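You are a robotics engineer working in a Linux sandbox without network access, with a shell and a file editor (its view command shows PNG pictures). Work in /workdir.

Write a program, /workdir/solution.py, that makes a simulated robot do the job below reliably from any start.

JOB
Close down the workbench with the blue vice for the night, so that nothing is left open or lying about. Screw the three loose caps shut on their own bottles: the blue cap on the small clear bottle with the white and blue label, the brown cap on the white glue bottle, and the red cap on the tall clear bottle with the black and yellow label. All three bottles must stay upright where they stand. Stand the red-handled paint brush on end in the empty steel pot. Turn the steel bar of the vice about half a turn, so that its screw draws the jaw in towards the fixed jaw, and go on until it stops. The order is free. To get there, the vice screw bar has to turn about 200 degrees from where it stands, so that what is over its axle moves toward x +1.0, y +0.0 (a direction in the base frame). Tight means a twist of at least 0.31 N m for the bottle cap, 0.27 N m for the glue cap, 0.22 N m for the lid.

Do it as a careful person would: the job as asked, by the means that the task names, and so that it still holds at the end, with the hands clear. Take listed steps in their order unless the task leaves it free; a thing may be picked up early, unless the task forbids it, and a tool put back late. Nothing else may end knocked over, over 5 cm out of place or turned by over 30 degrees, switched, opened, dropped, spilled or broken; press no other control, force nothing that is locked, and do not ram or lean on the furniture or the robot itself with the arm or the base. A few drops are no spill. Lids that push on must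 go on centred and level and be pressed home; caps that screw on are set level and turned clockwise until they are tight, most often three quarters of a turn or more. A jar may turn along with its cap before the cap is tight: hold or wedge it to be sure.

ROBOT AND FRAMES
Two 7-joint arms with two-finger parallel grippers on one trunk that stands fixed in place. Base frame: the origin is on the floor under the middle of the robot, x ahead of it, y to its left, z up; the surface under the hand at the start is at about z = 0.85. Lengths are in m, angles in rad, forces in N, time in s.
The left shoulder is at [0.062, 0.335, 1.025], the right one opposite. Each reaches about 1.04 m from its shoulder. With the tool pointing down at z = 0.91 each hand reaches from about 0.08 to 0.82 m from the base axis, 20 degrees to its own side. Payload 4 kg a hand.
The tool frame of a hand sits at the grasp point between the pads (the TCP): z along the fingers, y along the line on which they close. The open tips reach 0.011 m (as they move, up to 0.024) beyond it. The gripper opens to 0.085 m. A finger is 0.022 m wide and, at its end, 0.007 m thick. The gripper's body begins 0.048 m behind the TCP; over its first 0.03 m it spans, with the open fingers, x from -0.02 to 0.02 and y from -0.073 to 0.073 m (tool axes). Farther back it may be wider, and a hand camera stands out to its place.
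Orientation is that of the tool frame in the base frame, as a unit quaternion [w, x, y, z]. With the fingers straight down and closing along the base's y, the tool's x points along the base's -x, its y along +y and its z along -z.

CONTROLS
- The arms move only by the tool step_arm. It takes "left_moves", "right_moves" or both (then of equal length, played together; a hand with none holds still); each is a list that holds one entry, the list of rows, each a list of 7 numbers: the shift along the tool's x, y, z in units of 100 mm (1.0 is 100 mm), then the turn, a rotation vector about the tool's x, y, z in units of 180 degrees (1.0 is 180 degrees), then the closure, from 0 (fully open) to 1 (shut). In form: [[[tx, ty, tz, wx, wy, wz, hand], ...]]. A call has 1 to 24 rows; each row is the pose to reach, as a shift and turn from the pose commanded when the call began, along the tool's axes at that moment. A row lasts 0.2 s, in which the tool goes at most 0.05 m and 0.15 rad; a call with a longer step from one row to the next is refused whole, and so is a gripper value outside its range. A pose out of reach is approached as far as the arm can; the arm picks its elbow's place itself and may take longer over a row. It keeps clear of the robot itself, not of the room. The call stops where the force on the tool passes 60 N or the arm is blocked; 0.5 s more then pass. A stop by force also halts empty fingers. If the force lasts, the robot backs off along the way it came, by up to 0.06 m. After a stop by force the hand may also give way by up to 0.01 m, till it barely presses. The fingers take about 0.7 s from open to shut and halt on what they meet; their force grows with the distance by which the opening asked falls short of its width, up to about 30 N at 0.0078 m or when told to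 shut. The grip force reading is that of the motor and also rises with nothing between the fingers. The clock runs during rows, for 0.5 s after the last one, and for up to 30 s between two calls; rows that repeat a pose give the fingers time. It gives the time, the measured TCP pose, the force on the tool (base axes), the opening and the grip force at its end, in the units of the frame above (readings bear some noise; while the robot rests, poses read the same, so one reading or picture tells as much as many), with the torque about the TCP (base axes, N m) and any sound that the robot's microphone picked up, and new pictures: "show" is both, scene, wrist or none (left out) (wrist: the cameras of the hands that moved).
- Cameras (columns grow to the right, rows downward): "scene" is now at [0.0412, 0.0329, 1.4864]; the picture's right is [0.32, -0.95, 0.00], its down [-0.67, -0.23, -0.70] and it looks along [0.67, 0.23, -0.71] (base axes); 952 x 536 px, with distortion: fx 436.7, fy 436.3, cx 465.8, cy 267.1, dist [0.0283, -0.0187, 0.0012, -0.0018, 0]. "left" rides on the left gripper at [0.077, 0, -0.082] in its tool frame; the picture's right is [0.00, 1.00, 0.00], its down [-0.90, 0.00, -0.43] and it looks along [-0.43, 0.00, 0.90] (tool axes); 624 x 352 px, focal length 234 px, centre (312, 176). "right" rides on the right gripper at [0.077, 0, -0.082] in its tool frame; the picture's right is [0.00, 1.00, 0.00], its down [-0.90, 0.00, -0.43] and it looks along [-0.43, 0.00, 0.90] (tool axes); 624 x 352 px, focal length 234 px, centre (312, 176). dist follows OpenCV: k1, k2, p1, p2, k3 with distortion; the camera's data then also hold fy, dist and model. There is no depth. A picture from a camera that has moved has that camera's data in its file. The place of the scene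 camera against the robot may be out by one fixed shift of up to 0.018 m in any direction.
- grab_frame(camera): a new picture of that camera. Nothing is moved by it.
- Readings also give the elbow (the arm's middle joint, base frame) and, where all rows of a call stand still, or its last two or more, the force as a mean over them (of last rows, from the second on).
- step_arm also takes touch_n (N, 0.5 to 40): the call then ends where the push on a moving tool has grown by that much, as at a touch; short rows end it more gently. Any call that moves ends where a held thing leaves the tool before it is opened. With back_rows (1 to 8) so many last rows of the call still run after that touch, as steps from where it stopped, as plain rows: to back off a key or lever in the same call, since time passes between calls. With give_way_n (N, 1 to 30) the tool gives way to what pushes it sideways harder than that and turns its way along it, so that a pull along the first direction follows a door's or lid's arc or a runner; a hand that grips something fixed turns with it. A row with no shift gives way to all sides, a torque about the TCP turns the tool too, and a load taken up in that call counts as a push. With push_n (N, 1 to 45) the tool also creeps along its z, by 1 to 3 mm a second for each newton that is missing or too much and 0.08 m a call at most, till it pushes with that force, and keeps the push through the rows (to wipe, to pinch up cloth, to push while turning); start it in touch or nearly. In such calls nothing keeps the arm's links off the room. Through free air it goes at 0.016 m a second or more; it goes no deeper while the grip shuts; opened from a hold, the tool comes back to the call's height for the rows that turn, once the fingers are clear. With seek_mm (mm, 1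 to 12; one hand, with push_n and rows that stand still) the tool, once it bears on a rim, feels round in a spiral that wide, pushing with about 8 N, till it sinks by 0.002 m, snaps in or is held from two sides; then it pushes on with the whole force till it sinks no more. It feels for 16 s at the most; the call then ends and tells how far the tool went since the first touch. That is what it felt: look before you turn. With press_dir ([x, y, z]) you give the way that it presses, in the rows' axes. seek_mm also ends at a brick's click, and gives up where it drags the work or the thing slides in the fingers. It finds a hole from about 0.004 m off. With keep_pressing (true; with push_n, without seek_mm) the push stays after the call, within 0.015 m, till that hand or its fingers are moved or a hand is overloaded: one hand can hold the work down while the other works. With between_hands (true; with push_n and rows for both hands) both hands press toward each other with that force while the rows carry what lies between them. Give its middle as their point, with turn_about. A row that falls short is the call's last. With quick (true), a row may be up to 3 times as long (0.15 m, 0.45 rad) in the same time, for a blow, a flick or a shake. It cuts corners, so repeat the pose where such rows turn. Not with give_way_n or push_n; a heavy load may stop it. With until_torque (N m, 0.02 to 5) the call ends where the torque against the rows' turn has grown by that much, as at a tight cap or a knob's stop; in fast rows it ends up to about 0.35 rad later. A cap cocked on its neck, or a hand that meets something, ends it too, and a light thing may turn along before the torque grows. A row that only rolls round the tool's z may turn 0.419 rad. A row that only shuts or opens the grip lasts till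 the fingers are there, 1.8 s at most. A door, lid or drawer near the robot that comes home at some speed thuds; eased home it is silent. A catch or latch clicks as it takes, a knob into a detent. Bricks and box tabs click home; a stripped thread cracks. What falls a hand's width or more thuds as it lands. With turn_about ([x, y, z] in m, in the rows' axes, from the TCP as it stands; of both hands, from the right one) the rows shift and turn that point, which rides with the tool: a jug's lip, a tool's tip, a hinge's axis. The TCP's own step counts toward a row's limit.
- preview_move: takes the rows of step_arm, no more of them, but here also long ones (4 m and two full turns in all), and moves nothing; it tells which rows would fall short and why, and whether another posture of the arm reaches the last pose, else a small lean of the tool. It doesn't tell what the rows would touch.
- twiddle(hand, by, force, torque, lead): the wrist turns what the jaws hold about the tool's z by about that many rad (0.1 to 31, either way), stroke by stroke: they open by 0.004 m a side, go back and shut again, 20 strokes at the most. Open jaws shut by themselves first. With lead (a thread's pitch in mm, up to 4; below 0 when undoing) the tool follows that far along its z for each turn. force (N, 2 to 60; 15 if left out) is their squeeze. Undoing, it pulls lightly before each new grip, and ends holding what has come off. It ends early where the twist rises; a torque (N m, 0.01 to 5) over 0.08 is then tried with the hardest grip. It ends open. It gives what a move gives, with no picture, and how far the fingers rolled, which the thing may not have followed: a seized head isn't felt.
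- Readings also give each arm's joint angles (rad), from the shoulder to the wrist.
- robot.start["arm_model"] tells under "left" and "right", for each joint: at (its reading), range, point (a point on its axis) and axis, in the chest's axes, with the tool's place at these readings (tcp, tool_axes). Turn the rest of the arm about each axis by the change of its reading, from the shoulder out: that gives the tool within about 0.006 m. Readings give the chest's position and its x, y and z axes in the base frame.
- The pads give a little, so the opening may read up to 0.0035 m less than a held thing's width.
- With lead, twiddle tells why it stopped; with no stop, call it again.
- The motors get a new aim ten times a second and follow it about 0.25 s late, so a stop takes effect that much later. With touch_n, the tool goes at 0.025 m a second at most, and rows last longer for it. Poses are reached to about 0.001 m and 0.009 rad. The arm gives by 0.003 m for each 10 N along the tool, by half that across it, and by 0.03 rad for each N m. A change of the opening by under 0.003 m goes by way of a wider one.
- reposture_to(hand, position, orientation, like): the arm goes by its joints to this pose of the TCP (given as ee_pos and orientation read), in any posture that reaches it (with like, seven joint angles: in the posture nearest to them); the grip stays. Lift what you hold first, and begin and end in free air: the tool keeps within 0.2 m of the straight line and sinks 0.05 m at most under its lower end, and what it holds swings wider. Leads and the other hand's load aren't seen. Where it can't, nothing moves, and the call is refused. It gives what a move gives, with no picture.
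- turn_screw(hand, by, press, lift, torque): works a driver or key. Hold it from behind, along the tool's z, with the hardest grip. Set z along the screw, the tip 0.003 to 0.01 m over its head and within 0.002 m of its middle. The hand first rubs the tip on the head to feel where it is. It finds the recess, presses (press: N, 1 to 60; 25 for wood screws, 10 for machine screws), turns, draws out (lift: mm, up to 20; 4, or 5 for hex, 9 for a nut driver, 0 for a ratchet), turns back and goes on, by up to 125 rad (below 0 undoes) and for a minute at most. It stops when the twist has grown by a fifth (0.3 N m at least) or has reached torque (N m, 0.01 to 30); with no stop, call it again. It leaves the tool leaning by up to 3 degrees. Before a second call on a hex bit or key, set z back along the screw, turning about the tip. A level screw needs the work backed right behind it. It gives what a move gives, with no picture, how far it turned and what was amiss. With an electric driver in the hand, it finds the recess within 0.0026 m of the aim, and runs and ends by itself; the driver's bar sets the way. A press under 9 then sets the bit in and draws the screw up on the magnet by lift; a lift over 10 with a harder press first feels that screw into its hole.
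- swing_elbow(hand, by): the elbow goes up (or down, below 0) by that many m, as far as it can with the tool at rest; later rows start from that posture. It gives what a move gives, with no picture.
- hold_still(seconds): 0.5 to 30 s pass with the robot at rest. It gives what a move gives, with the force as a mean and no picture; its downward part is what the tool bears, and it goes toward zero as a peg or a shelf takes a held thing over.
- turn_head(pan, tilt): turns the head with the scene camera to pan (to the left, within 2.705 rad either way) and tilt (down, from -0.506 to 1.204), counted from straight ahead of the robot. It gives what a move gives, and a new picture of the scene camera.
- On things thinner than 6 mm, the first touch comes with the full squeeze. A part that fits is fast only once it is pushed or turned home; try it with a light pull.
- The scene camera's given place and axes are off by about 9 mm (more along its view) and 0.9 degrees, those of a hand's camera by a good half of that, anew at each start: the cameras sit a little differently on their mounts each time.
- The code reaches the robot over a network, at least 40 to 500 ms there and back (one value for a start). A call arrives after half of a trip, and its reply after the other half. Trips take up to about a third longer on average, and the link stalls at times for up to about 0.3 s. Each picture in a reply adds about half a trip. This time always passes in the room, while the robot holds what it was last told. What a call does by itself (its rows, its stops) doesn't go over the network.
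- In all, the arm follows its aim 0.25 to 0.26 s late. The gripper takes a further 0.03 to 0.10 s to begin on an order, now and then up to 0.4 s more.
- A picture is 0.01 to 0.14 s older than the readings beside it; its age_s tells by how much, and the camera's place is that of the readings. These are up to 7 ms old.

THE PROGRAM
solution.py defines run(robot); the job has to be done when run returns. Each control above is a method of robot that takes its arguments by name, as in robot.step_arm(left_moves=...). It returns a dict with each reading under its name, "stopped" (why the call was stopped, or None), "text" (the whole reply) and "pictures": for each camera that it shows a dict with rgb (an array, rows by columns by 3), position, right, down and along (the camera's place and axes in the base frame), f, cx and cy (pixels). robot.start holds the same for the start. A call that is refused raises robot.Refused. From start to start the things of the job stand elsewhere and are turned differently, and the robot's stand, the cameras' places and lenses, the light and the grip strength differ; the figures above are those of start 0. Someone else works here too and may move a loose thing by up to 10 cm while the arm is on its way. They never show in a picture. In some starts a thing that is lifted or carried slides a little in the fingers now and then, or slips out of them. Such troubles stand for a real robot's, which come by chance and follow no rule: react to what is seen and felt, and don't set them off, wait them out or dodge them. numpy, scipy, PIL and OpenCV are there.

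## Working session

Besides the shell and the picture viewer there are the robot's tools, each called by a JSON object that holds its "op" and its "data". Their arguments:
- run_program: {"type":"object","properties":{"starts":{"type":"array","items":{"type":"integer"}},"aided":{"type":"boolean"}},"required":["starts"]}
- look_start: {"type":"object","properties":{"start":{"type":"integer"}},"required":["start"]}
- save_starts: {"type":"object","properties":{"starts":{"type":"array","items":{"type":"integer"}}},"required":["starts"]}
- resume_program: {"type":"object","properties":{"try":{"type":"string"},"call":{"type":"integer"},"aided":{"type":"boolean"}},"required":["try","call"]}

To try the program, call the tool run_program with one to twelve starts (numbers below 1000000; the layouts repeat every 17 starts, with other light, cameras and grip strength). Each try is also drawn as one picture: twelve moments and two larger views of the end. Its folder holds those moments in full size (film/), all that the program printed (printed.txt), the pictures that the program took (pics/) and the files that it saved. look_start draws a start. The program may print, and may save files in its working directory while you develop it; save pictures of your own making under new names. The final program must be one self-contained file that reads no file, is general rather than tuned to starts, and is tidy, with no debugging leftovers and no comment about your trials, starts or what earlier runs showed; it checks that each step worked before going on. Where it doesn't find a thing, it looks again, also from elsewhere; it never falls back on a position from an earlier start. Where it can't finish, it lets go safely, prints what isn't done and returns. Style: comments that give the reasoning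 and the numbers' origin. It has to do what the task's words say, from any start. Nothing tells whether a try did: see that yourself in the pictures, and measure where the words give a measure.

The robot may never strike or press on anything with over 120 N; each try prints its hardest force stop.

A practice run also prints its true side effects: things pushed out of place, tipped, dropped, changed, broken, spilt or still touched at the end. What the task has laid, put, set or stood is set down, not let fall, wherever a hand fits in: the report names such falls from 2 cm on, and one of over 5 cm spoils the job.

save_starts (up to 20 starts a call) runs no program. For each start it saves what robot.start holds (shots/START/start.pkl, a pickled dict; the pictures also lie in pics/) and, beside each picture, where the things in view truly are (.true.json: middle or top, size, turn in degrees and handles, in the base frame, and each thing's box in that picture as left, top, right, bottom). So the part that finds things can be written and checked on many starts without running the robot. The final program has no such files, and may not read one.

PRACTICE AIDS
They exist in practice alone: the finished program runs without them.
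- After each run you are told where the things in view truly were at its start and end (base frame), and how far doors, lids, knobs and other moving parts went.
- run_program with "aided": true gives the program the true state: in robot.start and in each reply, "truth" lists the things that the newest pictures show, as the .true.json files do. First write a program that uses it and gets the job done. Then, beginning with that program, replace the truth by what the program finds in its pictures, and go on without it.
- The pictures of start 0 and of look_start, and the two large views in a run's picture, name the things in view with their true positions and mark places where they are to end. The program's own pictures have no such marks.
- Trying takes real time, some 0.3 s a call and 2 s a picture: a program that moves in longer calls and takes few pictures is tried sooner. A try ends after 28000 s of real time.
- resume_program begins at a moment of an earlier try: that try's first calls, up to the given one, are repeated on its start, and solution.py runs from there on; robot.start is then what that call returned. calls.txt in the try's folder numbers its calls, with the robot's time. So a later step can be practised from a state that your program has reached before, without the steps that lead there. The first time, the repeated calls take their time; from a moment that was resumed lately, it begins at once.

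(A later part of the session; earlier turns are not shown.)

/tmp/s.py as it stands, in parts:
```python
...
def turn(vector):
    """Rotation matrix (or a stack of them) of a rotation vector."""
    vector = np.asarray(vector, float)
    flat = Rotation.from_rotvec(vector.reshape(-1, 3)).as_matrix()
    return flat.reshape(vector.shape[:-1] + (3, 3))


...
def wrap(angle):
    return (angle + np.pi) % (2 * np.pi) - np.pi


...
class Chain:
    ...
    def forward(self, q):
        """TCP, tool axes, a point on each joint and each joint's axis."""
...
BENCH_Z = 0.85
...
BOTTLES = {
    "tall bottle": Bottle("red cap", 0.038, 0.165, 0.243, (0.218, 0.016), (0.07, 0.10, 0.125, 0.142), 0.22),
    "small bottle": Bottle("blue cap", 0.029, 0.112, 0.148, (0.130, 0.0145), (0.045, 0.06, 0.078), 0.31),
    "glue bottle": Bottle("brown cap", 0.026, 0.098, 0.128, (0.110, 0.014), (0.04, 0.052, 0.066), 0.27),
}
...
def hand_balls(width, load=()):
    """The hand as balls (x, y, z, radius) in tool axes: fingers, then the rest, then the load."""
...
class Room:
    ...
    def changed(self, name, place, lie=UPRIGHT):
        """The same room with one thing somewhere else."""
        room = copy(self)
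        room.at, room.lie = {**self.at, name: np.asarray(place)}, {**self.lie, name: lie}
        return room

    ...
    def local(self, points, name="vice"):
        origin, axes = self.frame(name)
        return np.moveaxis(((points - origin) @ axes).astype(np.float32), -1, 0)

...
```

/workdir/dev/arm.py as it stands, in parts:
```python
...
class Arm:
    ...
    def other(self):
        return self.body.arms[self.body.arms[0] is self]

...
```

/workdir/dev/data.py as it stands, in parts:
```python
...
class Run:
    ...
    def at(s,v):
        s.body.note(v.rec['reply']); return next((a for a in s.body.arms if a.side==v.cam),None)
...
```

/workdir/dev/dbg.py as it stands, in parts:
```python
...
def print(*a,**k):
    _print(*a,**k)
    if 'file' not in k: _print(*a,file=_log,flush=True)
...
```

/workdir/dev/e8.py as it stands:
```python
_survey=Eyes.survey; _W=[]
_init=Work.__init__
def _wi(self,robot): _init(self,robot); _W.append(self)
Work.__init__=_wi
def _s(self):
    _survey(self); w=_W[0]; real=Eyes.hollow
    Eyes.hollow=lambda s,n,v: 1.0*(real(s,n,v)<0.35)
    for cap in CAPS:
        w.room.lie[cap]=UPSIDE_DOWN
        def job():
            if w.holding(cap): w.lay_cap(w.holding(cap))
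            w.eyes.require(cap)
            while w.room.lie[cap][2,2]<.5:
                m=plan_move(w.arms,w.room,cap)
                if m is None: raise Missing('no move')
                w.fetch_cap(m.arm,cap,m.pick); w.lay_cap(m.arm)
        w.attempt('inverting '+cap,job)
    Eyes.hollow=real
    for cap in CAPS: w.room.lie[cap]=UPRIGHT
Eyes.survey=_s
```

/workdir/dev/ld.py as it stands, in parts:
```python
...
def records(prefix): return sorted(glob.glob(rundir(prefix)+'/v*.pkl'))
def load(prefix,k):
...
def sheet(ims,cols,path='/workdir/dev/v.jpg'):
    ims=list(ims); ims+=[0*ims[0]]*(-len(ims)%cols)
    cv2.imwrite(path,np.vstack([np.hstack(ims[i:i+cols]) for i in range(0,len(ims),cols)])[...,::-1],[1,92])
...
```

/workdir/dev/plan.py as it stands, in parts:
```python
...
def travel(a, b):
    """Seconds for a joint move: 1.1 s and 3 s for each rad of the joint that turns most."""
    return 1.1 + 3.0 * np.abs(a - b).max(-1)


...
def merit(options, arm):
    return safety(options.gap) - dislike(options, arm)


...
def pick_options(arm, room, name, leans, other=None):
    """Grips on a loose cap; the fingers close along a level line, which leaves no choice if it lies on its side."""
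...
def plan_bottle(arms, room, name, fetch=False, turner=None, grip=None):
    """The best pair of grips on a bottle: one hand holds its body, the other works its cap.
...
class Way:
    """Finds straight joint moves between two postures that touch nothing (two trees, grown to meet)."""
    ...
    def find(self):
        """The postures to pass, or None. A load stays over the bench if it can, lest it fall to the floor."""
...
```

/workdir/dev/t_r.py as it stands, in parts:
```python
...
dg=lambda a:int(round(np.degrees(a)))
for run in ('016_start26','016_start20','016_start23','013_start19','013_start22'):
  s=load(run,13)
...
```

{"op": "run_program", "data": {"starts": [20,23,26], "aided": true}}

```text
start 20: the program ran to its end; ended at 832 s after 570 calls; force stops 0; side effects: alcohol/cap on the floor; picture: runs/017_start20/film.png
truly, at the start (base frame, m): alcohol bottle middle [0.643, 0.362, 0.924], turned -124.0 degrees; round glue bottle middle [0.368, 0.234, 0.914], turned 0.0 degrees; sugar soap bottle middle [0.95, 0.198, 0.971], turned -72.0 degrees; paint brush middle [0.539, 0.022, 0.856], turned -144.0 degrees; brush pot middle [0.818, 0.044, 0.89], turned -119.0 degrees; vice screw bar middle [0.38, -0.149, 0.896], turned to 200.0 degrees (shut 0.0, open 200.0); vice jaw middle [0.38, -0.074, 0.92], slid to 0.0033 (shut 0.0, open 0.08); wood stain tin middle [0.45, 0.425, 0.909], turned -10.0 degrees
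truly, at the end (base frame, m): alcohol bottle middle [0.643, 0.362, 0.924], turned -124.0 degrees; round glue bottle middle [0.368, 0.234, 0.914], turned 0.0 degrees; sugar soap bottle middle [0.95, 0.198, 0.971], turned -72.0 degrees; paint brush middle [0.805, 0.032, 0.924], turned 41.0 degrees; brush pot middle [0.818, 0.044, 0.89], turned -119.0 degrees; foam model stand middle [1.564, -1.463, 0.943], turned -90.0 degrees; vice screw bar middle [0.38, -0.145, 0.896], turned to -0.0 degrees (shut 0.0, open 200.0)
truly, parts that move: vice screw bar turns from 0 (shut) to 200 (open) degrees: 200 at the start, -0 to 200 on the way, -0 at the end; vice jaw slides from 0 (shut) to 80 (open) mm: 3.3 at the start, -0 to 3.3 on the way, -0 at the end; left side bench drawer slides from 0 (shut) to 385 (open) mm: 0 at the start, 0 to 0 on the way, 0 at the end
e cap cannot be reached.
While closing the small bottle: the blue cap cannot be reached.
While closing the small bottle: the blue cap cannot be reached.
While closing the small bottle: the blue cap cannot be reached.
While closing the tall bottle: the red cap is not quite as it was seen before.
While closing the tall bottle: the right arm was stopped on its way: stopped (right hand): the held thing left the tool; the commanded pose is now the measured one.
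While closing the tall bottle: the red cap cannot be reached.
While closing the tall bottle: the red cap cannot be reached.
While closing the tall bottle: the red cap cannot be reached.
While closing the tall bottle: the red cap cannot be reached.
While closing the tall bottle: the red cap cannot be reached.
While closing the tall bottle: the red cap cannot be reached.
Done: standing the brush in the pot.
Done: closing the vice.
While closing the glue bottle: the brown cap cannot be reached.
While closing the glue bottle: the brown cap cannot be reached.
While closing the glue bottle: the brown cap cannot be reached.
While closing the glue bottle: the brown cap cannot be reached.
While closing the glue bottle: the brown cap cannot be reached.
While closing the glue bottle: the brown cap cannot be reached.
While closing the glue bottle: the brown cap cannot be reached.
While closing the glue bottle: the brown cap cannot be reached.
While closing the small bottle: the blue cap cannot be reached.
While closing the small bottle: the blue cap cannot be reached.
While closing the small bottle: the blue cap cannot be reached.
While closing the small bottle: the blue cap cannot be reached.
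While closing the small bottle: the blue cap cannot be reached.
While closing the small bottle: the blue cap cannot be reached.
While closing the small bottle: the blue cap cannot be reached.
While closing the small bottle: the blue cap cannot be reached.
While closing the tall bottle: the red cap cannot be reached.
While closing the tall bottle: the red cap cannot be reached.
While closing the tall bottle: the red cap cannot be reached.
While closing the tall bottle: the red cap cannot be reached.
While closing the tall bottle: the red cap cannot be reached.
While closing the tall bottle: the red cap cannot be reached.
While closing the tall bottle: the red cap cannot be reached.
While closing the tall bottle: the red cap cannot be reached.
Not done: closing the glue bottle, closing the small bottle, closing the tall bottle.

start 23: the program ran to its end; ended at 1053 s after 537 calls; force stops 0; side effects: none; picture: runs/017_start23/film.png
truly, at the start (base frame, m): alcohol bottle middle [0.573, 0.318, 0.924], turned -82.0 degrees; round glue bottle middle [0.417, 0.236, 0.914], turned 70.0 degrees; sugar soap bottle middle [0.714, 0.33, 0.971], turned -174.0 degrees; paint brush middle [0.554, 0.031, 0.856], turned -161.0 degrees; brush pot middle [0.891, 0.26, 0.89], turned 39.0 degrees; vice screw bar middle [0.38, -0.099, 0.896], turned to 200.0 degrees (shut 0.0, open 200.0); vice jaw middle [0.38, -0.024, 0.92], slid to 0.0033 (shut 0.0, open 0.08); wood stain tin middle [0.45, 0.475, 0.909], turned -10.0 degrees; glue cap middle [0.422, 0.17, 0.858], turned -90.0 degrees; bottle cap middle [0.512, 0.17, 0.858], turned -90.0 degrees
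truly, at the end (base frame, m): alcohol bottle middle [0.573, 0.318, 0.924], turned -82.0 degrees; round glue bottle middle [0.417, 0.236, 0.914], turned 70.0 degrees; sugar soap bottle middle [0.714, 0.332, 0.971], turned -175.0 degrees; paint brush middle [0.89, 0.26, 0.931], turned 40.0 degrees; brush pot middle [0.891, 0.26, 0.89], turned 39.0 degrees; foam model stand middle [1.564, -1.413, 0.943], turned -90.0 degrees; vice screw bar middle [0.38, -0.095, 0.896], turned to -0.0 degrees (shut 0.0, open 200.0); glue cap middle [0.417, 0.236, 0.974], turned 156.0 degrees
truly, parts that move: vice screw bar turns from 0 (shut) to 200 (open) degrees: 200 at the start, -0 to 200 on the way, -0 at the end; vice jaw slides from 0 (shut) to 80 (open) mm: 3.3 at the start, -0 to 3.3 on the way, 0 at the end; left side bench drawer slides from 0 (shut) to 385 (open) mm: 0 at the start, 0 to 0 on the way, 0 at the end
Done: inverting red cap.
While inverting blue cap: the right arm was stopped on its way: stopped (right hand): the held thing left the tool; the commanded pose is now the measured one.
While inverting blue cap: no move.
Done: inverting brown cap.
While closing the glue bottle: the brown cap is not quite as it was seen before.
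Done: closing the glue bottle.
While closing the small bottle: the blue cap cannot be reached.
While closing the small bottle: the blue cap cannot be reached.
While closing the small bottle: the blue cap cannot be reached.
While closing the small bottle: the blue cap cannot be reached.
While closing the small bottle: the blue cap cannot be reached.
While closing the small bottle: the blue cap cannot be reached.
While closing the small bottle: the blue cap cannot be reached.
While closing the small bottle: the blue cap cannot be reached.
While closing the tall bottle: the red cap is not quite as it was seen before.
Done: closing the tall bottle.
Done: standing the brush in the pot.
Done: closing the vice.
While closing the small bottle: the fingers did not shut properly on the blue cap.
While closing the small bottle: the blue cap is not quite as it was seen before.
While closing the small bottle: the blue cap is not quite as it was seen before.
While closing the small bottle: the blue cap cannot be reached.
While closing the small bottle: the blue cap cannot be reached.
While closing the small bottle: the blue cap cannot be reached.
While closing the small bottle: the blue cap cannot be reached.
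While closing the small bottle: the blue cap cannot be reached.
Not done: closing the small bottle.

start 26: the program ran to its end; ended at 1059 s after 626 calls; force stops 0; side effects: none; picture: runs/017_start26/film.png
truly, at the start (base frame, m): alcohol bottle middle [0.654, 0.303, 0.924], turned -165.0 degrees; round glue bottle middle [0.447, 0.157, 0.914], turned 173.0 degrees; sugar soap bottle middle [0.712, 0.143, 0.971], turned 14.0 degrees; paint brush middle [0.595, -0.066, 0.856], turned -80.0 degrees; brush pot middle [0.787, -0.094, 0.89], turned -111.0 degrees; foam model stand middle [1.564, -1.513, 0.943], turned -90.0 degrees; vice screw bar middle [0.38, -0.199, 0.896], turned to 200.0 degrees (shut 0.0, open 200.0); vice jaw middle [0.38, -0.124, 0.92], slid to 0.0033 (shut 0.0, open 0.08); glue cap middle [0.384, 0.07, 0.858], turned -90.0 degrees; wood stain tin middle [0.45, 0.375, 0.909], turned -10.0 degrees; bottle cap middle [0.474, 0.07, 0.858], turned -90.0 degrees; lid middle [0.564, 0.07, 0.861], turned -90.0 degrees
truly, at the end (base frame, m): alcohol bottle middle [0.654, 0.303, 0.924], turned -166.0 degrees; round glue bottle middle [0.447, 0.157, 0.914], turned 173.0 degrees; sugar soap bottle middle [0.713, 0.144, 0.971], turned 13.0 degrees; paint brush middle [0.786, -0.095, 0.931], turned 79.0 degrees; brush pot middle [0.787, -0.094, 0.89], turned -111.0 degrees; foam model stand middle [1.564, -1.513, 0.943], turned -90.0 degrees; vice screw bar middle [0.38, -0.195, 0.896], turned to -0.0 degrees (shut 0.0, open 200.0); glue cap middle [0.447, 0.157, 0.974], turned 139.0 degrees
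truly, parts that move: vice screw bar turns from 0 (shut) to 200 (open) degrees: 200 at the start, -0 to 200 on the way, -0 at the end; vice jaw slides from 0 (shut) to 80 (open) mm: 3.3 at the start, -0 to 3.3 on the way, -0 at the end; left side bench drawer slides from 0 (shut) to 385 (open) mm: 0 at the start, 0 to 0 on the way, 0 at the end
Done: inverting red cap.
Done: inverting blue cap.
While inverting brown cap: the brown cap is not quite as it was seen before.
Done: inverting brown cap.
While closing the glue bottle: the brown cap is not quite as it was seen before.
Done: closing the glue bottle.
While closing the small bottle: the blue cap is not quite as it was seen before.
Done: closing the small bottle.
While closing the tall bottle: the red cap is not quite as it was seen before.
Done: closing the tall bottle.
Done: standing the brush in the pot.
Done: closing the vice.
All five jobs are done.
```

```bash
cd /workdir/runs; grep -v "look_at\|confirm spray\|confirm tin\|stop: .*force on the tool changed\|hollow\|pinpoint" 017_start20/log.txt | cut -c1-190 | awk '{k=$0; gsub(/[0-9.]+/,"",k); c[k]++; if(c[k]<=3) print}' | sed -n '13,100p'
```

```text
  survey [] t=43.0 real=58 v10 None
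  glance [] t=43.0 real=12 v13 None
      confirm red cap 1v s=0.68 True err [ 1.1 -0.6] lie [ 0.  0. -1.] true tilt 0
      confirm red cap 1v s=0.73 True err [ 0.6 -0.4] lie [ 0.  0. -1.] true tilt 0
  fetch_cap ['red cap'] t=80.0 real=16 v15 right [0.7307 0.1359 0.943 ] w 0.0342 None
  lower [] t=102.5 real=14 v15 right [0.5081 0.2097 0.8754] w 0.034 -0.0025100056394107284
  lay_cap [] t=112.0 real=42 v15 right [ 0.376  -0.4265  1.3942] w 0.0532 None
      confirm red cap 1v s=0.74 True err [2.2 2.1] lie [0.8316 0.5554 0.    ] true tilt 90
      confirm red cap 1v s=0.71 True err [2.  2.6] lie [0.8916 0.4528 0.    ] true tilt 90
  fetch_cap ['red cap'] t=129.0 real=19 v17 left [0.5526 0.2368 0.9608] w 0.034 None
  lower [] t=144.0 real=11 v17 left [0.5204 0.2031 0.8753] w 0.034 0.0035115495822719556
  lay_cap [] t=153.1 real=30 v17 left [0.3869 0.2793 1.3942] w 0.053 None
Done: inverting red cap.
  glance [] t=153.1 real=5 v20 None
      confirm blue cap 1v s=0.78 True err [ 1.3 -0.3] lie [ 0.  0. -1.] true tilt 0
      confirm blue cap 1v s=0.79 True err [ 1.1 -0.6] lie [ 0.  0. -1.] true tilt 0
  fetch_cap ['blue cap'] t=170.8 real=18 v22 right [0.6446 0.1103 0.9504] w 0.0293 None
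  lower [] t=187.1 real=12 v22 right [0.3    0.1359 0.8732] w 0.0293 -0.0008562494832311529
  lay_cap [] t=193.8 real=32 v22 right [ 0.3764 -0.4263  1.3944] w 0.048 None
   MOVED blue cap [0.69 0.12] [0.319 0.141] t 203.8 [array([0.3867, 0.1354, 0.9364]), array([ 0.3764, -0.4265,  1.3942])]
      confirm blue cap 1v s=0.77 True err [ 0.3 -0.8] lie [ 0.9999 -0.0143  0.    ] true tilt 90
      confirm blue cap 1v s=0.78 True err [ 0.5 -0.8] lie [ 1. -0.  0.] true tilt 90
  fetch_cap ['blue cap'] t=214.4 real=21 v24 left [0.3865 0.1388 0.9387] w 0.0286 None
  lower [] t=233.4 real=12 v24 left [0.4494 0.1384 0.8773] w 0.0286 -0.0001558437561572923
  lay_cap [] t=239.3 real=30 v24 left [0.3863 0.279  1.3943] w 0.0481 None
Done: inverting blue cap.
      confirm blue cap 3v s=0.60 True err [121.3  -5.2] lie [0. 0. 1.] true tilt 90
  glance [] t=239.3 real=4 v27 None
      confirm brown cap 1v s=0.57 True err [ 0.2 -0.8] lie [ 0.  0. -1.] true tilt 0
      confirm brown cap 1v s=0.61 True err [ 0.5 -0.3] lie [ 0.  0. -1.] true tilt 0
  fetch_cap ['brown cap'] t=260.1 real=19 v29 left [0.5952 0.1735 0.9419] w 0.0294 None
  lower [] t=282.1 real=12 v29 left [0.5609 0.1547 0.8747] w 0.0294 -0.0010580575491495603
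  lay_cap [] t=288.0 real=41 v29 left [0.3869 0.2793 1.394 ] w 0.048 None
      confirm brown cap 1v s=0.78 True err [-39.2  15. ] lie [ 0.0286 -0.9996  0.    ] true tilt 0
      confirm brown cap 1v s=0.69 True err [-39.2  15. ] lie [ 0.0001 -1.      0.    ] true tilt 0
  fetch_cap ['brown cap'] t=303.9 real=16 v31 left [0.5596 0.0845 0.9518] w 0.03 None
  lower [] t=323.6 real=9 v31 left [0.6291 0.17   0.8762] w 0.03 0.0018222417806896818
  lay_cap [] t=333.6 real=36 v31 left [0.3868 0.2791 1.394 ] w 0.0487 None
Done: inverting brown cap.
      confirm blue cap 3v s=0.60 True err [121.3  -5.2] lie [0. 0. 1.] true tilt 90
      confirm brown cap 3v s=0.42 True err [40.1 56.5]
      confirm brown cap 1v s=0.60 True err [38.6 55.5]
  !fetch_cap: the brown cap is not quite as it was seen before
  !ready_cap: the brown cap is not quite as it was seen before
While closing the glue bottle: the brown cap is not quite as it was seen before.
      confirm blue cap 3v s=0.60 True err [121.3  -5.2] lie [0. 0. 1.] true tilt 90
      confirm brown cap 3v s=0.42 True err [38.6 55.5] lie [ 0.  0. -1.] true tilt 0
      confirm brown cap 1v s=0.49 True err [40.6 56.5] lie [ 0.  0. -1.] true tilt 0
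      confirm brown cap 1v s=0.45 True err [39.9 56.8] lie [ 0.  0. -1.] true tilt 0
  fetch_cap ['brown cap'] t=379.1 real=23 v40 right [0.5934 0.1459 0.9427] w 0.0296 None
  lower [] t=398.7 real=11 v40 right [0.6799 0.118  0.8748] w 0.0296 -0.0009580575491495713
  lay_cap [] t=406.4 real=33 v40 right [ 0.3761 -0.4267  1.3946] w 0.0485 None
      confirm brown cap 1v s=0.65 True err [80.5 15.9] lie [0.0142 0.9999 0.    ] true tilt 0
      confirm brown cap 1v s=0.51 True err [80.  15.9] lie [0.0285 0.9996 0.    ] true tilt 0
  fetch_cap ['brown cap'] t=426.4 real=20 v42 left [0.68   0.1946 0.9445] w 0.03 None
  ready_cap ['glue bottle'] t=426.4 real=82 v42 sc 5.0 turn left yaw -57 lean 47 roll -180 stroke 100 gap 11 | hold yaw 51 lean 76 roll 0 h 0.066 in 0.016 gap 31
    stop: 437.3 stopped (left hand): the held thing left the tool; the commanded pose is now the measured one [array([ 0.5, -0.3, -0.2]), array([-0.2,  0. , -0.1])]
    text: 437.3 heard: thud
While closing the glue bottle: the left arm was stopped on its way: stopped (left hand): the held thing left the tool; the commanded pose is now the measured one.
      score 0.08
  capped ['glue bottle'] t=442.2 real=3 v48 False
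      hunt brown cap 3v s=0.48/0.57 True err [-227.1    6.7] lie [0.3428 0.9394 0.    ] true tilt 0
  !ready_cap: the brown cap cannot be reached
While closing the glue bottle: the brown cap cannot be reached.
      confirm brown cap 3v s=0.56 True err [-227.1    6.7] lie [0.3428 0.9394 0.    ] true tilt 0
  !ready_cap: the brown cap cannot be reached
While closing the glue bottle: the brown cap cannot be reached.
      confirm brown cap 3v s=0.56 True err [-227.1    6.7] lie [0.3428 0.9394 0.    ] true tilt 0
  !ready_cap: the brown cap cannot be reached
While closing the glue bottle: the brown cap cannot be reached.
      confirm brown cap 3v s=0.55 True err [-227.1    6.7] lie [0.3428 0.9394 0.    ] true tilt 0
      confirm blue cap 1v s=0.78 True err [-0.2  0.3] lie [0. 0. 1.] true tilt 180
  !fetch_cap: the blue cap is not quite as it was seen before
  !ready_cap: the blue cap is not quite as it was seen before
While closing the small bottle: the blue cap is not quite as it was seen before.
      confirm blue cap 1v s=0.77 True err [-0.7  0.1] lie [ 0.  0. -1.] true tilt 180
      confirm blue cap 1v s=0.78 True err [-1.   0.1] lie [ 0.  0. -1.] true tilt 180
  fetch_cap ['blue cap'] t=479.8 real=18 v75 left [0.4822 0.1445 0.9502] w 0.0292 None
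  lower [] t=493.9 real=9 v75 left [0.6313 0.1592 0.8734] w 0.0292 -0.0006562494832311749
  lay_cap [] t=502.8 real=31 v75 left [0.3868 0.2788 1.3942] w 0.0481 None
      confirm blue cap 1v s=0.76 True err [-0.1  0.5] lie [0.5366 0.8438 0.    ] true tilt 90
      confirm blue cap 1v s=0.78 True err [-0.4  0.3] lie [0.4624 0.8867 0.    ] true tilt 90
  fetch_cap ['blue cap'] t=518.9 real=18 v77 left [0.6538 0.2152 0.9589] w 0.0298 None
  ready_cap ['small bottle'] t=518.9 real=70 v77 sc 0.8 turn left yaw -7 lean 65 roll 0 stroke 10 gap 11 | hold yaw 90 lean 76 roll 0 h 0.045 in 0.016 gap 10
    stop: 522.0 stopped (left hand): the held thing left the tool; the commanded pose is now the measured one [array([-0.9,  1.5,  2.5]), array([0., 0., 0.])]
While closing the small bottle: the left arm was stopped on its way: stopped (left hand): the held thing left the tool; the commanded pose is now the measured one.
      score 0.13
  capped ['small bottle'] t=527.2 real=3 v83 False
```

```bash
cd /workdir/dev; grep -v "look_at\|confirm spray\|confirm tin\|stop: .*force on the tool changed\|pinpoint\|cannot be\|glance" ../runs/017_start20/log.txt | cut -c1-190 | awk '/t=527.2/{f=1} f{k=$0; gsub(/[0-9.]+/,"",k); c[k]++; if(c[k]<=2) print}' | head -32; echo ======; grep -v "look_at\|confirm spray\|confirm tin\|stop: .*force on the tool changed\|pinpoint\|cannot be\|glance\|confirm red\|confirm brown" ../runs/017_start23/log.txt | grep -i "blue\|held thing\|thud" | cut -c1-190 | awk '{k=$0; gsub(/[0-9.]+/,"",k); c[k]++; if(c[k]<=3) print}' | head -40; python3 - <<'E'
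from ld import *
ims=[]
for run in ('017_start20','017_start23'):
    n=len(records(run))
    for k in range(n-1,0,-1):
        r=pickle.load(open(records(run)[k],'rb'))
        if 'scene' in r['pictures']: ims.append(r['pictures']['scene']['rgb'][:,100:900]); print(run,k,r['at']); break
sheet(ims,2)
E
```

```text
  capped ['small bottle'] t=527.2 real=3 v83 False
      hunt blue cap 3v s=0.58/0.57 True err [61.4 97.5] lie [0. 0. 1.] true tilt 90
      confirm blue cap 1v s=0.78 True err [0.9 0.2] lie [0. 0. 1.] true tilt 180
  hollow ['blue cap'] t=541.6 real=0 v87 0.6593201
  !fetch_cap: the blue cap is not quite as it was seen before
  !ready_cap: the blue cap is not quite as it was seen before
While closing the small bottle: the blue cap is not quite as it was seen before.
      confirm blue cap 1v s=0.77 True err [1.4 1.5] lie [ 0.  0. -1.] true tilt 180
  hollow ['blue cap'] t=556.6 real=0 v91 0.87303054
      confirm blue cap 1v s=0.79 True err [1.2 0.7] lie [ 0.  0. -1.] true tilt 180
  fetch_cap ['blue cap'] t=567.7 real=20 v92 right [0.6727 0.2241 0.9427] w 0.03 None
  lower [] t=588.6 real=11 v92 right [0.6802 0.1183 0.8754] w 0.03 -0.0003580575491496374
  lay_cap [] t=595.9 real=38 v92 right [ 0.3767 -0.4267  1.3935] w 0.0485 None
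      confirm blue cap 1v s=0.60 True err [ 1.3 -0.8] lie [-0.0001  1.      0.    ] true tilt 90
      confirm blue cap 1v s=0.67 True err [ 1.3 -0.6] lie [-0.  1.  0.] true tilt 90
  fetch_cap ['blue cap'] t=613.5 real=20 v94 left [0.6821 0.1957 0.9451] w 0.0295 None
  ready_cap ['small bottle'] t=613.5 real=82 v94 sc 2.0 turn left yaw -7 lean 47 roll -180 stroke 20 gap 12 | hold yaw 90 lean 76 roll 0 h 0.045 in 0.016 gap 10
    stop: 621.7 stopped (left hand): the held thing left the tool; the commanded pose is now the measured one [array([0.2, 0.2, 0.4]), array([-0.7,  0. ,  0.5])]
    text: 621.7 heard: thud
While closing the small bottle: the left arm was stopped on its way: stopped (left hand): the held thing left the tool; the commanded pose is now the measured one.
    text: 628.0 heard: thud, thud
      score 0.12
  capped ['small bottle'] t=628.0 real=4 v100 False
      hunt blue cap 3v s=0.44/0.48 True err [437.3 338.9] lie [-0.2886  0.9575  0.    ] true tilt 90
      confirm blue cap 3v s=0.48 True err [437.3 338.9] lie [-0.2886  0.9575  0.    ] true tilt 90
      confirm blue cap 3v s=0.48 True err [437.3 338.9] lie [-0.2886  0.9575  0.    ] true tilt 90
      confirm red cap 1v s=0.72 True err [-1.5  1.1] lie [0. 0. 1.] true tilt 180
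  hollow ['red cap'] t=643.2 real=0 v116 0.48803818
  !fetch_cap: the red cap is not quite as it was seen before
  !ready_cap: the red cap is not quite as it was seen before
While closing the tall bottle: the red cap is not quite as it was seen before.
      confirm red cap 1v s=0.74 True err [-1.   0.9] lie [ 0.  0. -1.] true tilt 180
======
      hunt blue cap 11v s=0.68/0.56 True err [-0.7  0.5]
      confirm blue cap 1v s=0.78 True err [-1.2  0.2] lie [ 0.  0. -1.] true tilt 0
  hollow ['blue cap'] t=182.2 real=0 v21 -0.015478611
      confirm blue cap 1v s=0.79 True err [-0.7  0.5] lie [ 0.  0. -1.] true tilt 0
  hollow ['blue cap'] t=185.6 real=0 v22 0.008813143
  fetch_cap ['blue cap'] t=192.9 real=19 v22 right [0.5497 0.1302 0.9422] w 0.0297 None
    stop: 199.0 stopped (right hand): the held thing left the tool; the commanded pose is now the measured one [array([-0.3,  1.3, -0.3]), array([-3. ,  3.7, -0.5])]
    text: 199.0 heard: thud
  !lay_cap: the right arm was stopped on its way: stopped (right hand): the held thing left the tool; the commanded pose is now the measured one
While inverting blue cap: the right arm was stopped on its way: stopped (right hand): the held thing left the tool; the commanded pose is now the measured one.
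      hunt blue cap 3v s=0.46/0.68 True err [168.  121.1] lie [ 0.6918 -0.722   0.    ] true tilt 0
While inverting blue cap: no move.
      confirm blue cap 3v s=0.68 True err [168.  121.1] lie [ 0.6918 -0.722   0.    ] true tilt 0
      confirm blue cap 3v s=0.42 True err [3.  5.3] lie [0. 0. 1.] true tilt 90
      confirm blue cap 3v s=0.41 True err [3.  5.3] lie [0. 0. 1.] true tilt 90
      confirm blue cap 3v s=0.42 True err [3.  5.3] lie [0. 0. 1.] true tilt 90
      confirm blue cap 1v s=0.40 True err [5.5 1.3] lie [0. 0. 1.] true tilt 90
  hollow ['blue cap'] t=948.2 real=0 v122 -0.028446674
  hollow ['blue cap'] t=952.4 real=0 v123 -0.018342972
  !fetch_cap: the fingers did not shut properly on the blue cap
  !ready_cap: the fingers did not shut properly on the blue cap
While closing the small bottle: the fingers did not shut properly on the blue cap.
      confirm blue cap 1v s=0.35 True err [-0.3 10.3] lie [0. 0. 1.] true tilt 90
  hollow ['blue cap'] t=988.5 real=0 v127 0.029337645
  !fetch_cap: the blue cap is not quite as it was seen before
  !ready_cap: the blue cap is not quite as it was seen before
While closing the small bottle: the blue cap is not quite as it was seen before.
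      confirm blue cap 3v s=0.41 True err [5.2 4.3] lie [0. 0. 1.] true tilt 90
      confirm blue cap 1v s=0.36 True err [8.5 5.6] lie [0. 0. 1.] true tilt 90
      confirm blue cap 1v s=0.31 False err [8.5 5.6] lie [0. 0. 1.] true tilt 90
      confirm blue cap 3v s=0.30 False err [8.5 5.6] lie [0. 0. 1.] true tilt 90
      hunt blue cap 3v s=0.30/0.63 True err [1.6 2.1] lie [ 0.7962 -0.605   0.    ] true tilt 90
  !fetch_cap: the blue cap is not quite as it was seen before
  !ready_cap: the blue cap is not quite as it was seen before
While closing the small bottle: the blue cap is not quite as it was seen before.
017_start20 247 {'vice': array([ 0.38125   , -0.149375  ,  0.00342315]), 'spray can': array([0.75019727, 0.44381782]), 'tin': array([0.4506973 , 0.42439555]), 'tall bottle': array([0.95055882, 0.19845601]), 'small bottle': array([0.64400606, 0.36278257]), 'glue bottle': array([0.36843899, 0.23396352]), 'pot': array([0.8164686 , 0.04400506]), 'brown cap': array([0.37291316, 0.12671412]), 'blue cap': array([1.11725865, 0.47386343]), 'red cap': array([0.50101397, 0.4972888 ])}
017_start23 149 {'vice': array([ 0.379375  , -0.099375  ,  0.00361286]), 'spray can': array([0.74867017, 0.49347246]), 'tin': array([0.4494438 , 0.47438864]), 'tall bottle': array([0.71433745, 0.33090334]), 'small bottle': array([0.57260995, 0.31882316]), 'glue bottle': array([0.41703945, 0.2371351 ]), 'pot': array([0.88911808, 0.25992916]), 'blue cap': array([0.68557091, 0.29111018])}
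```

View /workdir/dev/v.jpg

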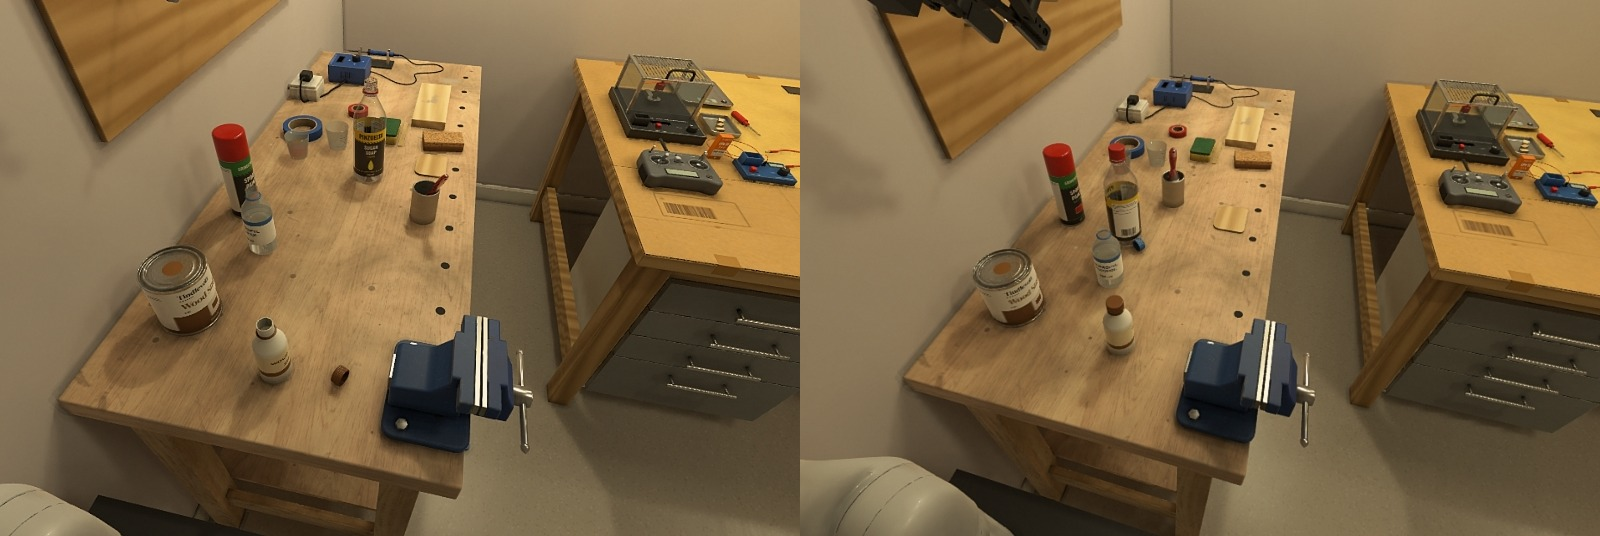

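```bash
cd /workdir/dev
grep -h -i "slip\|left the tool" ../runs/011*/printed.txt ../runs/008*/printed.txt | cut -c1-150; cat > t_w.py <<'E'
from ld import *
import time,sys
dg=lambda a:int(round(np.degrees(a)))
for run in ('016_start26','016_start20','016_start23','013_start19','013_start22'):
  s=load(run,13)
  for n,b in BOTTLES.items():
    room=s.room; pl=plan_bottle(s.arms,room,n,fetch=True)
    if not pl: print(run,n,'none'); continue
    a=pl.turner; picks=pick_options(a,room,b.cap,[pl.turn.lean],pl.holder.balls); picks=picks[picks.roll==pl.turn.roll]
    pick=picks[(merit(picks,a)-0.08*travel(picks.end,pl.turn.end)).argmax()]
    r2=room.changed(b.cap,(9,9)); del r2.at[b.cap]
    mid=(np.append(room.at[b.cap],BENCH_Z+.008)-pick.p)@pick.rot
    t=time.time(); w=Way(a.chain,r2,pick.end,pl.turn.end,hand_balls(.03,[(*mid,.018)]),a.other.balls).find(); t=time.time()-t
    W=np.vstack([pick.end,w]); Q=np.vstack([u+np.linspace(0,1,20)[:,None]*(v-u) for u,v in zip(W,W[1:])]); p,rot=a.chain.forward(Q)[:2]; c=p+rot@mid
    ds=np.linalg.norm(np.diff(c,axis=0),axis=1); h=c[:,2]-BENCH_Z; u,v,_=room.local(c)
    print(run[-2:],n[:5],f'legs {len(w)} len {ds.sum():.2f} straight {np.linalg.norm(c[-1]-c[0]):.2f} h {h[0]:.2f}..{h[-1]:.2f} max {h.max():.2f} mean {(h[1:]*ds).sum()/ds.sum():.2f} T {travel(W[1:],W[:-1]).sum():.0f}s dyaw {dg(wrap(pick.yaw-pl.turn.yaw))} edge {min(u.min()+.13,v.min()-.07):.2f} {t:.1f}s',flush=True)
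E
OMP_NUM_THREADS=1 python3 t_w.py
```

```text
    stop: 402.4 stopped in row 4 (left hand): the held thing left the tool; the commanded pose is now the measured one [array([0.5, 1. , 0.6]), array(
    stop: 427.1 stopped (left hand): the held thing left the tool; the commanded pose is now the measured one [array([-0.3, -0.4,  0. ]), array([0.2, 
  !carry_to: the left arm was stopped on its way: stopped (left hand): the held thing left the tool; the commanded pose is now the measured one
  !lay_brush: the left arm was stopped on its way: stopped (left hand): the held thing left the tool; the commanded pose is now the measured one
While standing the brush in the pot: the left arm was stopped on its way: stopped (left hand): the held thing left the tool; the commanded pose is now
    stop: 454.2 stopped (left hand): the held thing left the tool; the commanded pose is now the measured one [array([ 0.8, -0.2,  0.4]), array([-0.4,
  !carry_to: the left arm was stopped on its way: stopped (left hand): the held thing left the tool; the commanded pose is now the measured one
  !lay_brush: the left arm was stopped on its way: stopped (left hand): the held thing left the tool; the commanded pose is now the measured one
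While standing the brush in the pot: the left arm was stopped on its way: stopped (left hand): the held thing left the tool; the commanded pose is now
    stop: 484.6 stopped in row 3 (left hand): the held thing left the tool; the commanded pose is now the measured one [array([ 0.8, -0.6, -0.2]), arr
    stop: 550.4 stopped (right hand): the held thing left the tool; the commanded pose is now the measured one [array([ 0.3,  0.9, -0.1]), array([ 1. 
  !carry_to: the right arm was stopped on its way: stopped (right hand): the held thing left the tool; the commanded pose is now the measured one
While standing the brush in the pot: the right arm was stopped on its way: stopped (right hand): the held thing left the tool; the commanded pose is n
    stop: 305.7 stopped (left hand): the held thing left the tool; the commanded pose is now the measured one [array([1.1, 0.1, 0.8]), array([ 0. , -0
  !carry_to: the left arm was stopped on its way: stopped (left hand): the held thing left the tool; the commanded pose is now the measured one
While closing the tall bottle: the left arm was stopped on its way: stopped (left hand): the held thing left the tool; the commanded pose is now the m
    stop: 339.6 stopped (right hand): the held thing left the tool; the commanded pose is now the measured one [array([-0.1, -0.1,  0.8]), array([ 0.5
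  !carry_to: the right arm was stopped on its way: stopped (right hand): the held thing left the tool; the commanded pose is now the measured one
While standing the brush in the pot: the right arm was stopped on its way: stopped (right hand): the held thing left the tool; the commanded pose is n
    stop: 368.9 stopped (right hand): the held thing left the tool; the commanded pose is now the measured one [array([ 0.6,  0.9, -0.1]), array([ 0.1
  !carry_to: the right arm was stopped on its way: stopped (right hand): the held thing left the tool; the commanded pose is now the measured one
While standing the brush in the pot: the right arm was stopped on its way: stopped (right hand): the held thing left the tool; the commanded pose is n
    stop: 493.8 stopped (right hand): the held thing left the tool; the commanded pose is now the measured one [array([-0.2,  1.1, -0.7]), array([-0.1
  !carry_to: the right arm was stopped on its way: stopped (right hand): the held thing left the tool; the commanded pose is now the measured one
While standing the brush in the pot: the right arm was stopped on its way: stopped (right hand): the held thing left the tool; the commanded pose is n
016_start26 tall bottle none
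26 small legs 2 len 0.42 straight 0.33 h 0.09..0.25 max 0.25 mean 0.21 T 5s dyaw -40 edge 0.19 0.0s
26 glue  legs 1 len 0.65 straight 0.20 h 0.09..0.22 max 0.32 mean 0.23 T 7s dyaw 90 edge 0.04 0.0s
016_start20 tall bottle none
20 small legs 1 len 0.29 straight 0.29 h 0.09..0.25 max 0.25 mean 0.17 T 2s dyaw -17 edge 0.20 0.0s
20 glue  legs 1 len 0.29 straight 0.29 h 0.09..0.22 max 0.22 mean 0.16 T 3s dyaw 6 edge 0.12 0.0s
016_start23 tall bottle none
23 small legs 2 len 0.26 straight 0.22 h 0.09..0.24 max 0.24 mean 0.19 T 4s dyaw -28 edge 0.21 0.0s
23 glue  legs 2 len 0.20 straight 0.16 h 0.09..0.22 max 0.22 mean 0.17 T 7s dyaw -109 edge 0.17 0.0s
19 tall  legs 2 len 0.34 straight 0.31 h 0.09..0.33 max 0.33 mean 0.23 T 6s dyaw -24 edge 0.19 0.0s
19 small legs 3 len 0.48 straight 0.22 h 0.09..0.24 max 0.24 mean 0.19 T 7s dyaw -55 edge 0.17 0.1s
19 glue  legs 1 len 0.28 straight 0.26 h 0.09..0.22 max 0.22 mean 0.16 T 4s dyaw -15 edge 0.01 0.0s
22 tall  legs 2 len 0.34 straight 0.28 h 0.08..0.33 max 0.33 mean 0.23 T 7s dyaw -19 edge 0.29 0.0s
22 small legs 1 len 0.23 straight 0.22 h 0.09..0.24 max 0.24 mean 0.17 T 4s dyaw -24 edge 0.28 0.0s
22 glue  legs 2 len 0.25 straight 0.18 h 0.09..0.22 max 0.22 mean 0.17 T 8s dyaw -135 edge 0.26 0.0s
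```

```bash
cd /workdir; wc -l dev/*.py; ls runs | tail -20
```

```text
   170 dev/arm.py
    60 dev/base.py
    18 dev/build.py
   202 dev/cam.py
    59 dev/data.py
    96 dev/dbg.py
    25 dev/e1.py
    10 dev/e2.py
    36 dev/e3.py
    10 dev/e4.py
    46 dev/e5.py
    20 dev/e6.py
    23 dev/e7.py
    20 dev/e8.py
     6 dev/ed.py
   261 dev/eyes.py
    69 dev/fake.py
   240 dev/find.py
    36 dev/g4.py
   439 dev/jobs.py
   120 dev/kin.py
    25 dev/layouts.py
    30 dev/ld.py
    12 dev/ls.py
    13 dev/mont.py
   495 dev/plan.py
    19 dev/pv.py
   204 dev/room.py
    27 dev/t1.py
    10 dev/t2.py
    23 dev/t_b.py
    14 dev/t_b2.py
    19 dev/t_br.py
    13 dev/t_c3.py
    22 dev/t_c4.py
    19 dev/t_c5.py
    12 dev/t_c6.py
    24 dev/t_c7.py
    60 dev/t_cal.py
    30 dev/t_cal2.py
    15 dev/t_cap.py
    14 dev/t_col.py
    37 dev/t_col2.py
    15 dev/t_dbg.py
    15 dev/t_f1.py
    17 dev/t_f2.py
     8 dev/t_h.py
    34 dev/t_h2.py
    13 dev/t_i.py
    13 dev/t_i2.py
    10 dev/t_i3.py
    14 dev/t_kin.py
    11 dev/t_l.py
     8 dev/t_lay.py
    13 dev/t_n.py
    15 dev/t_o.py
    11 dev/t_o2.py
    12 dev/t_o3.py
    21 dev/t_p.py
    13 dev/t_plan.py
    14 dev/t_r.py
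    15 dev/t_s.py
    32 dev/t_tb.py
    12 dev/t_tour.py
    31 dev/t_v.py
    17 dev/t_v2.py
    14 dev/t_v3.py
    16 dev/t_w.py
  3497 total
006_start0
007_start0
008_start0
009_start0
010_start0
011_start1
011_start15
011_start16
011_start4
011_start8
013_start19
013_start22
014_start22
015_start22
016_start20
016_start23
016_start26
017_start20
017_start23
017_start26
```

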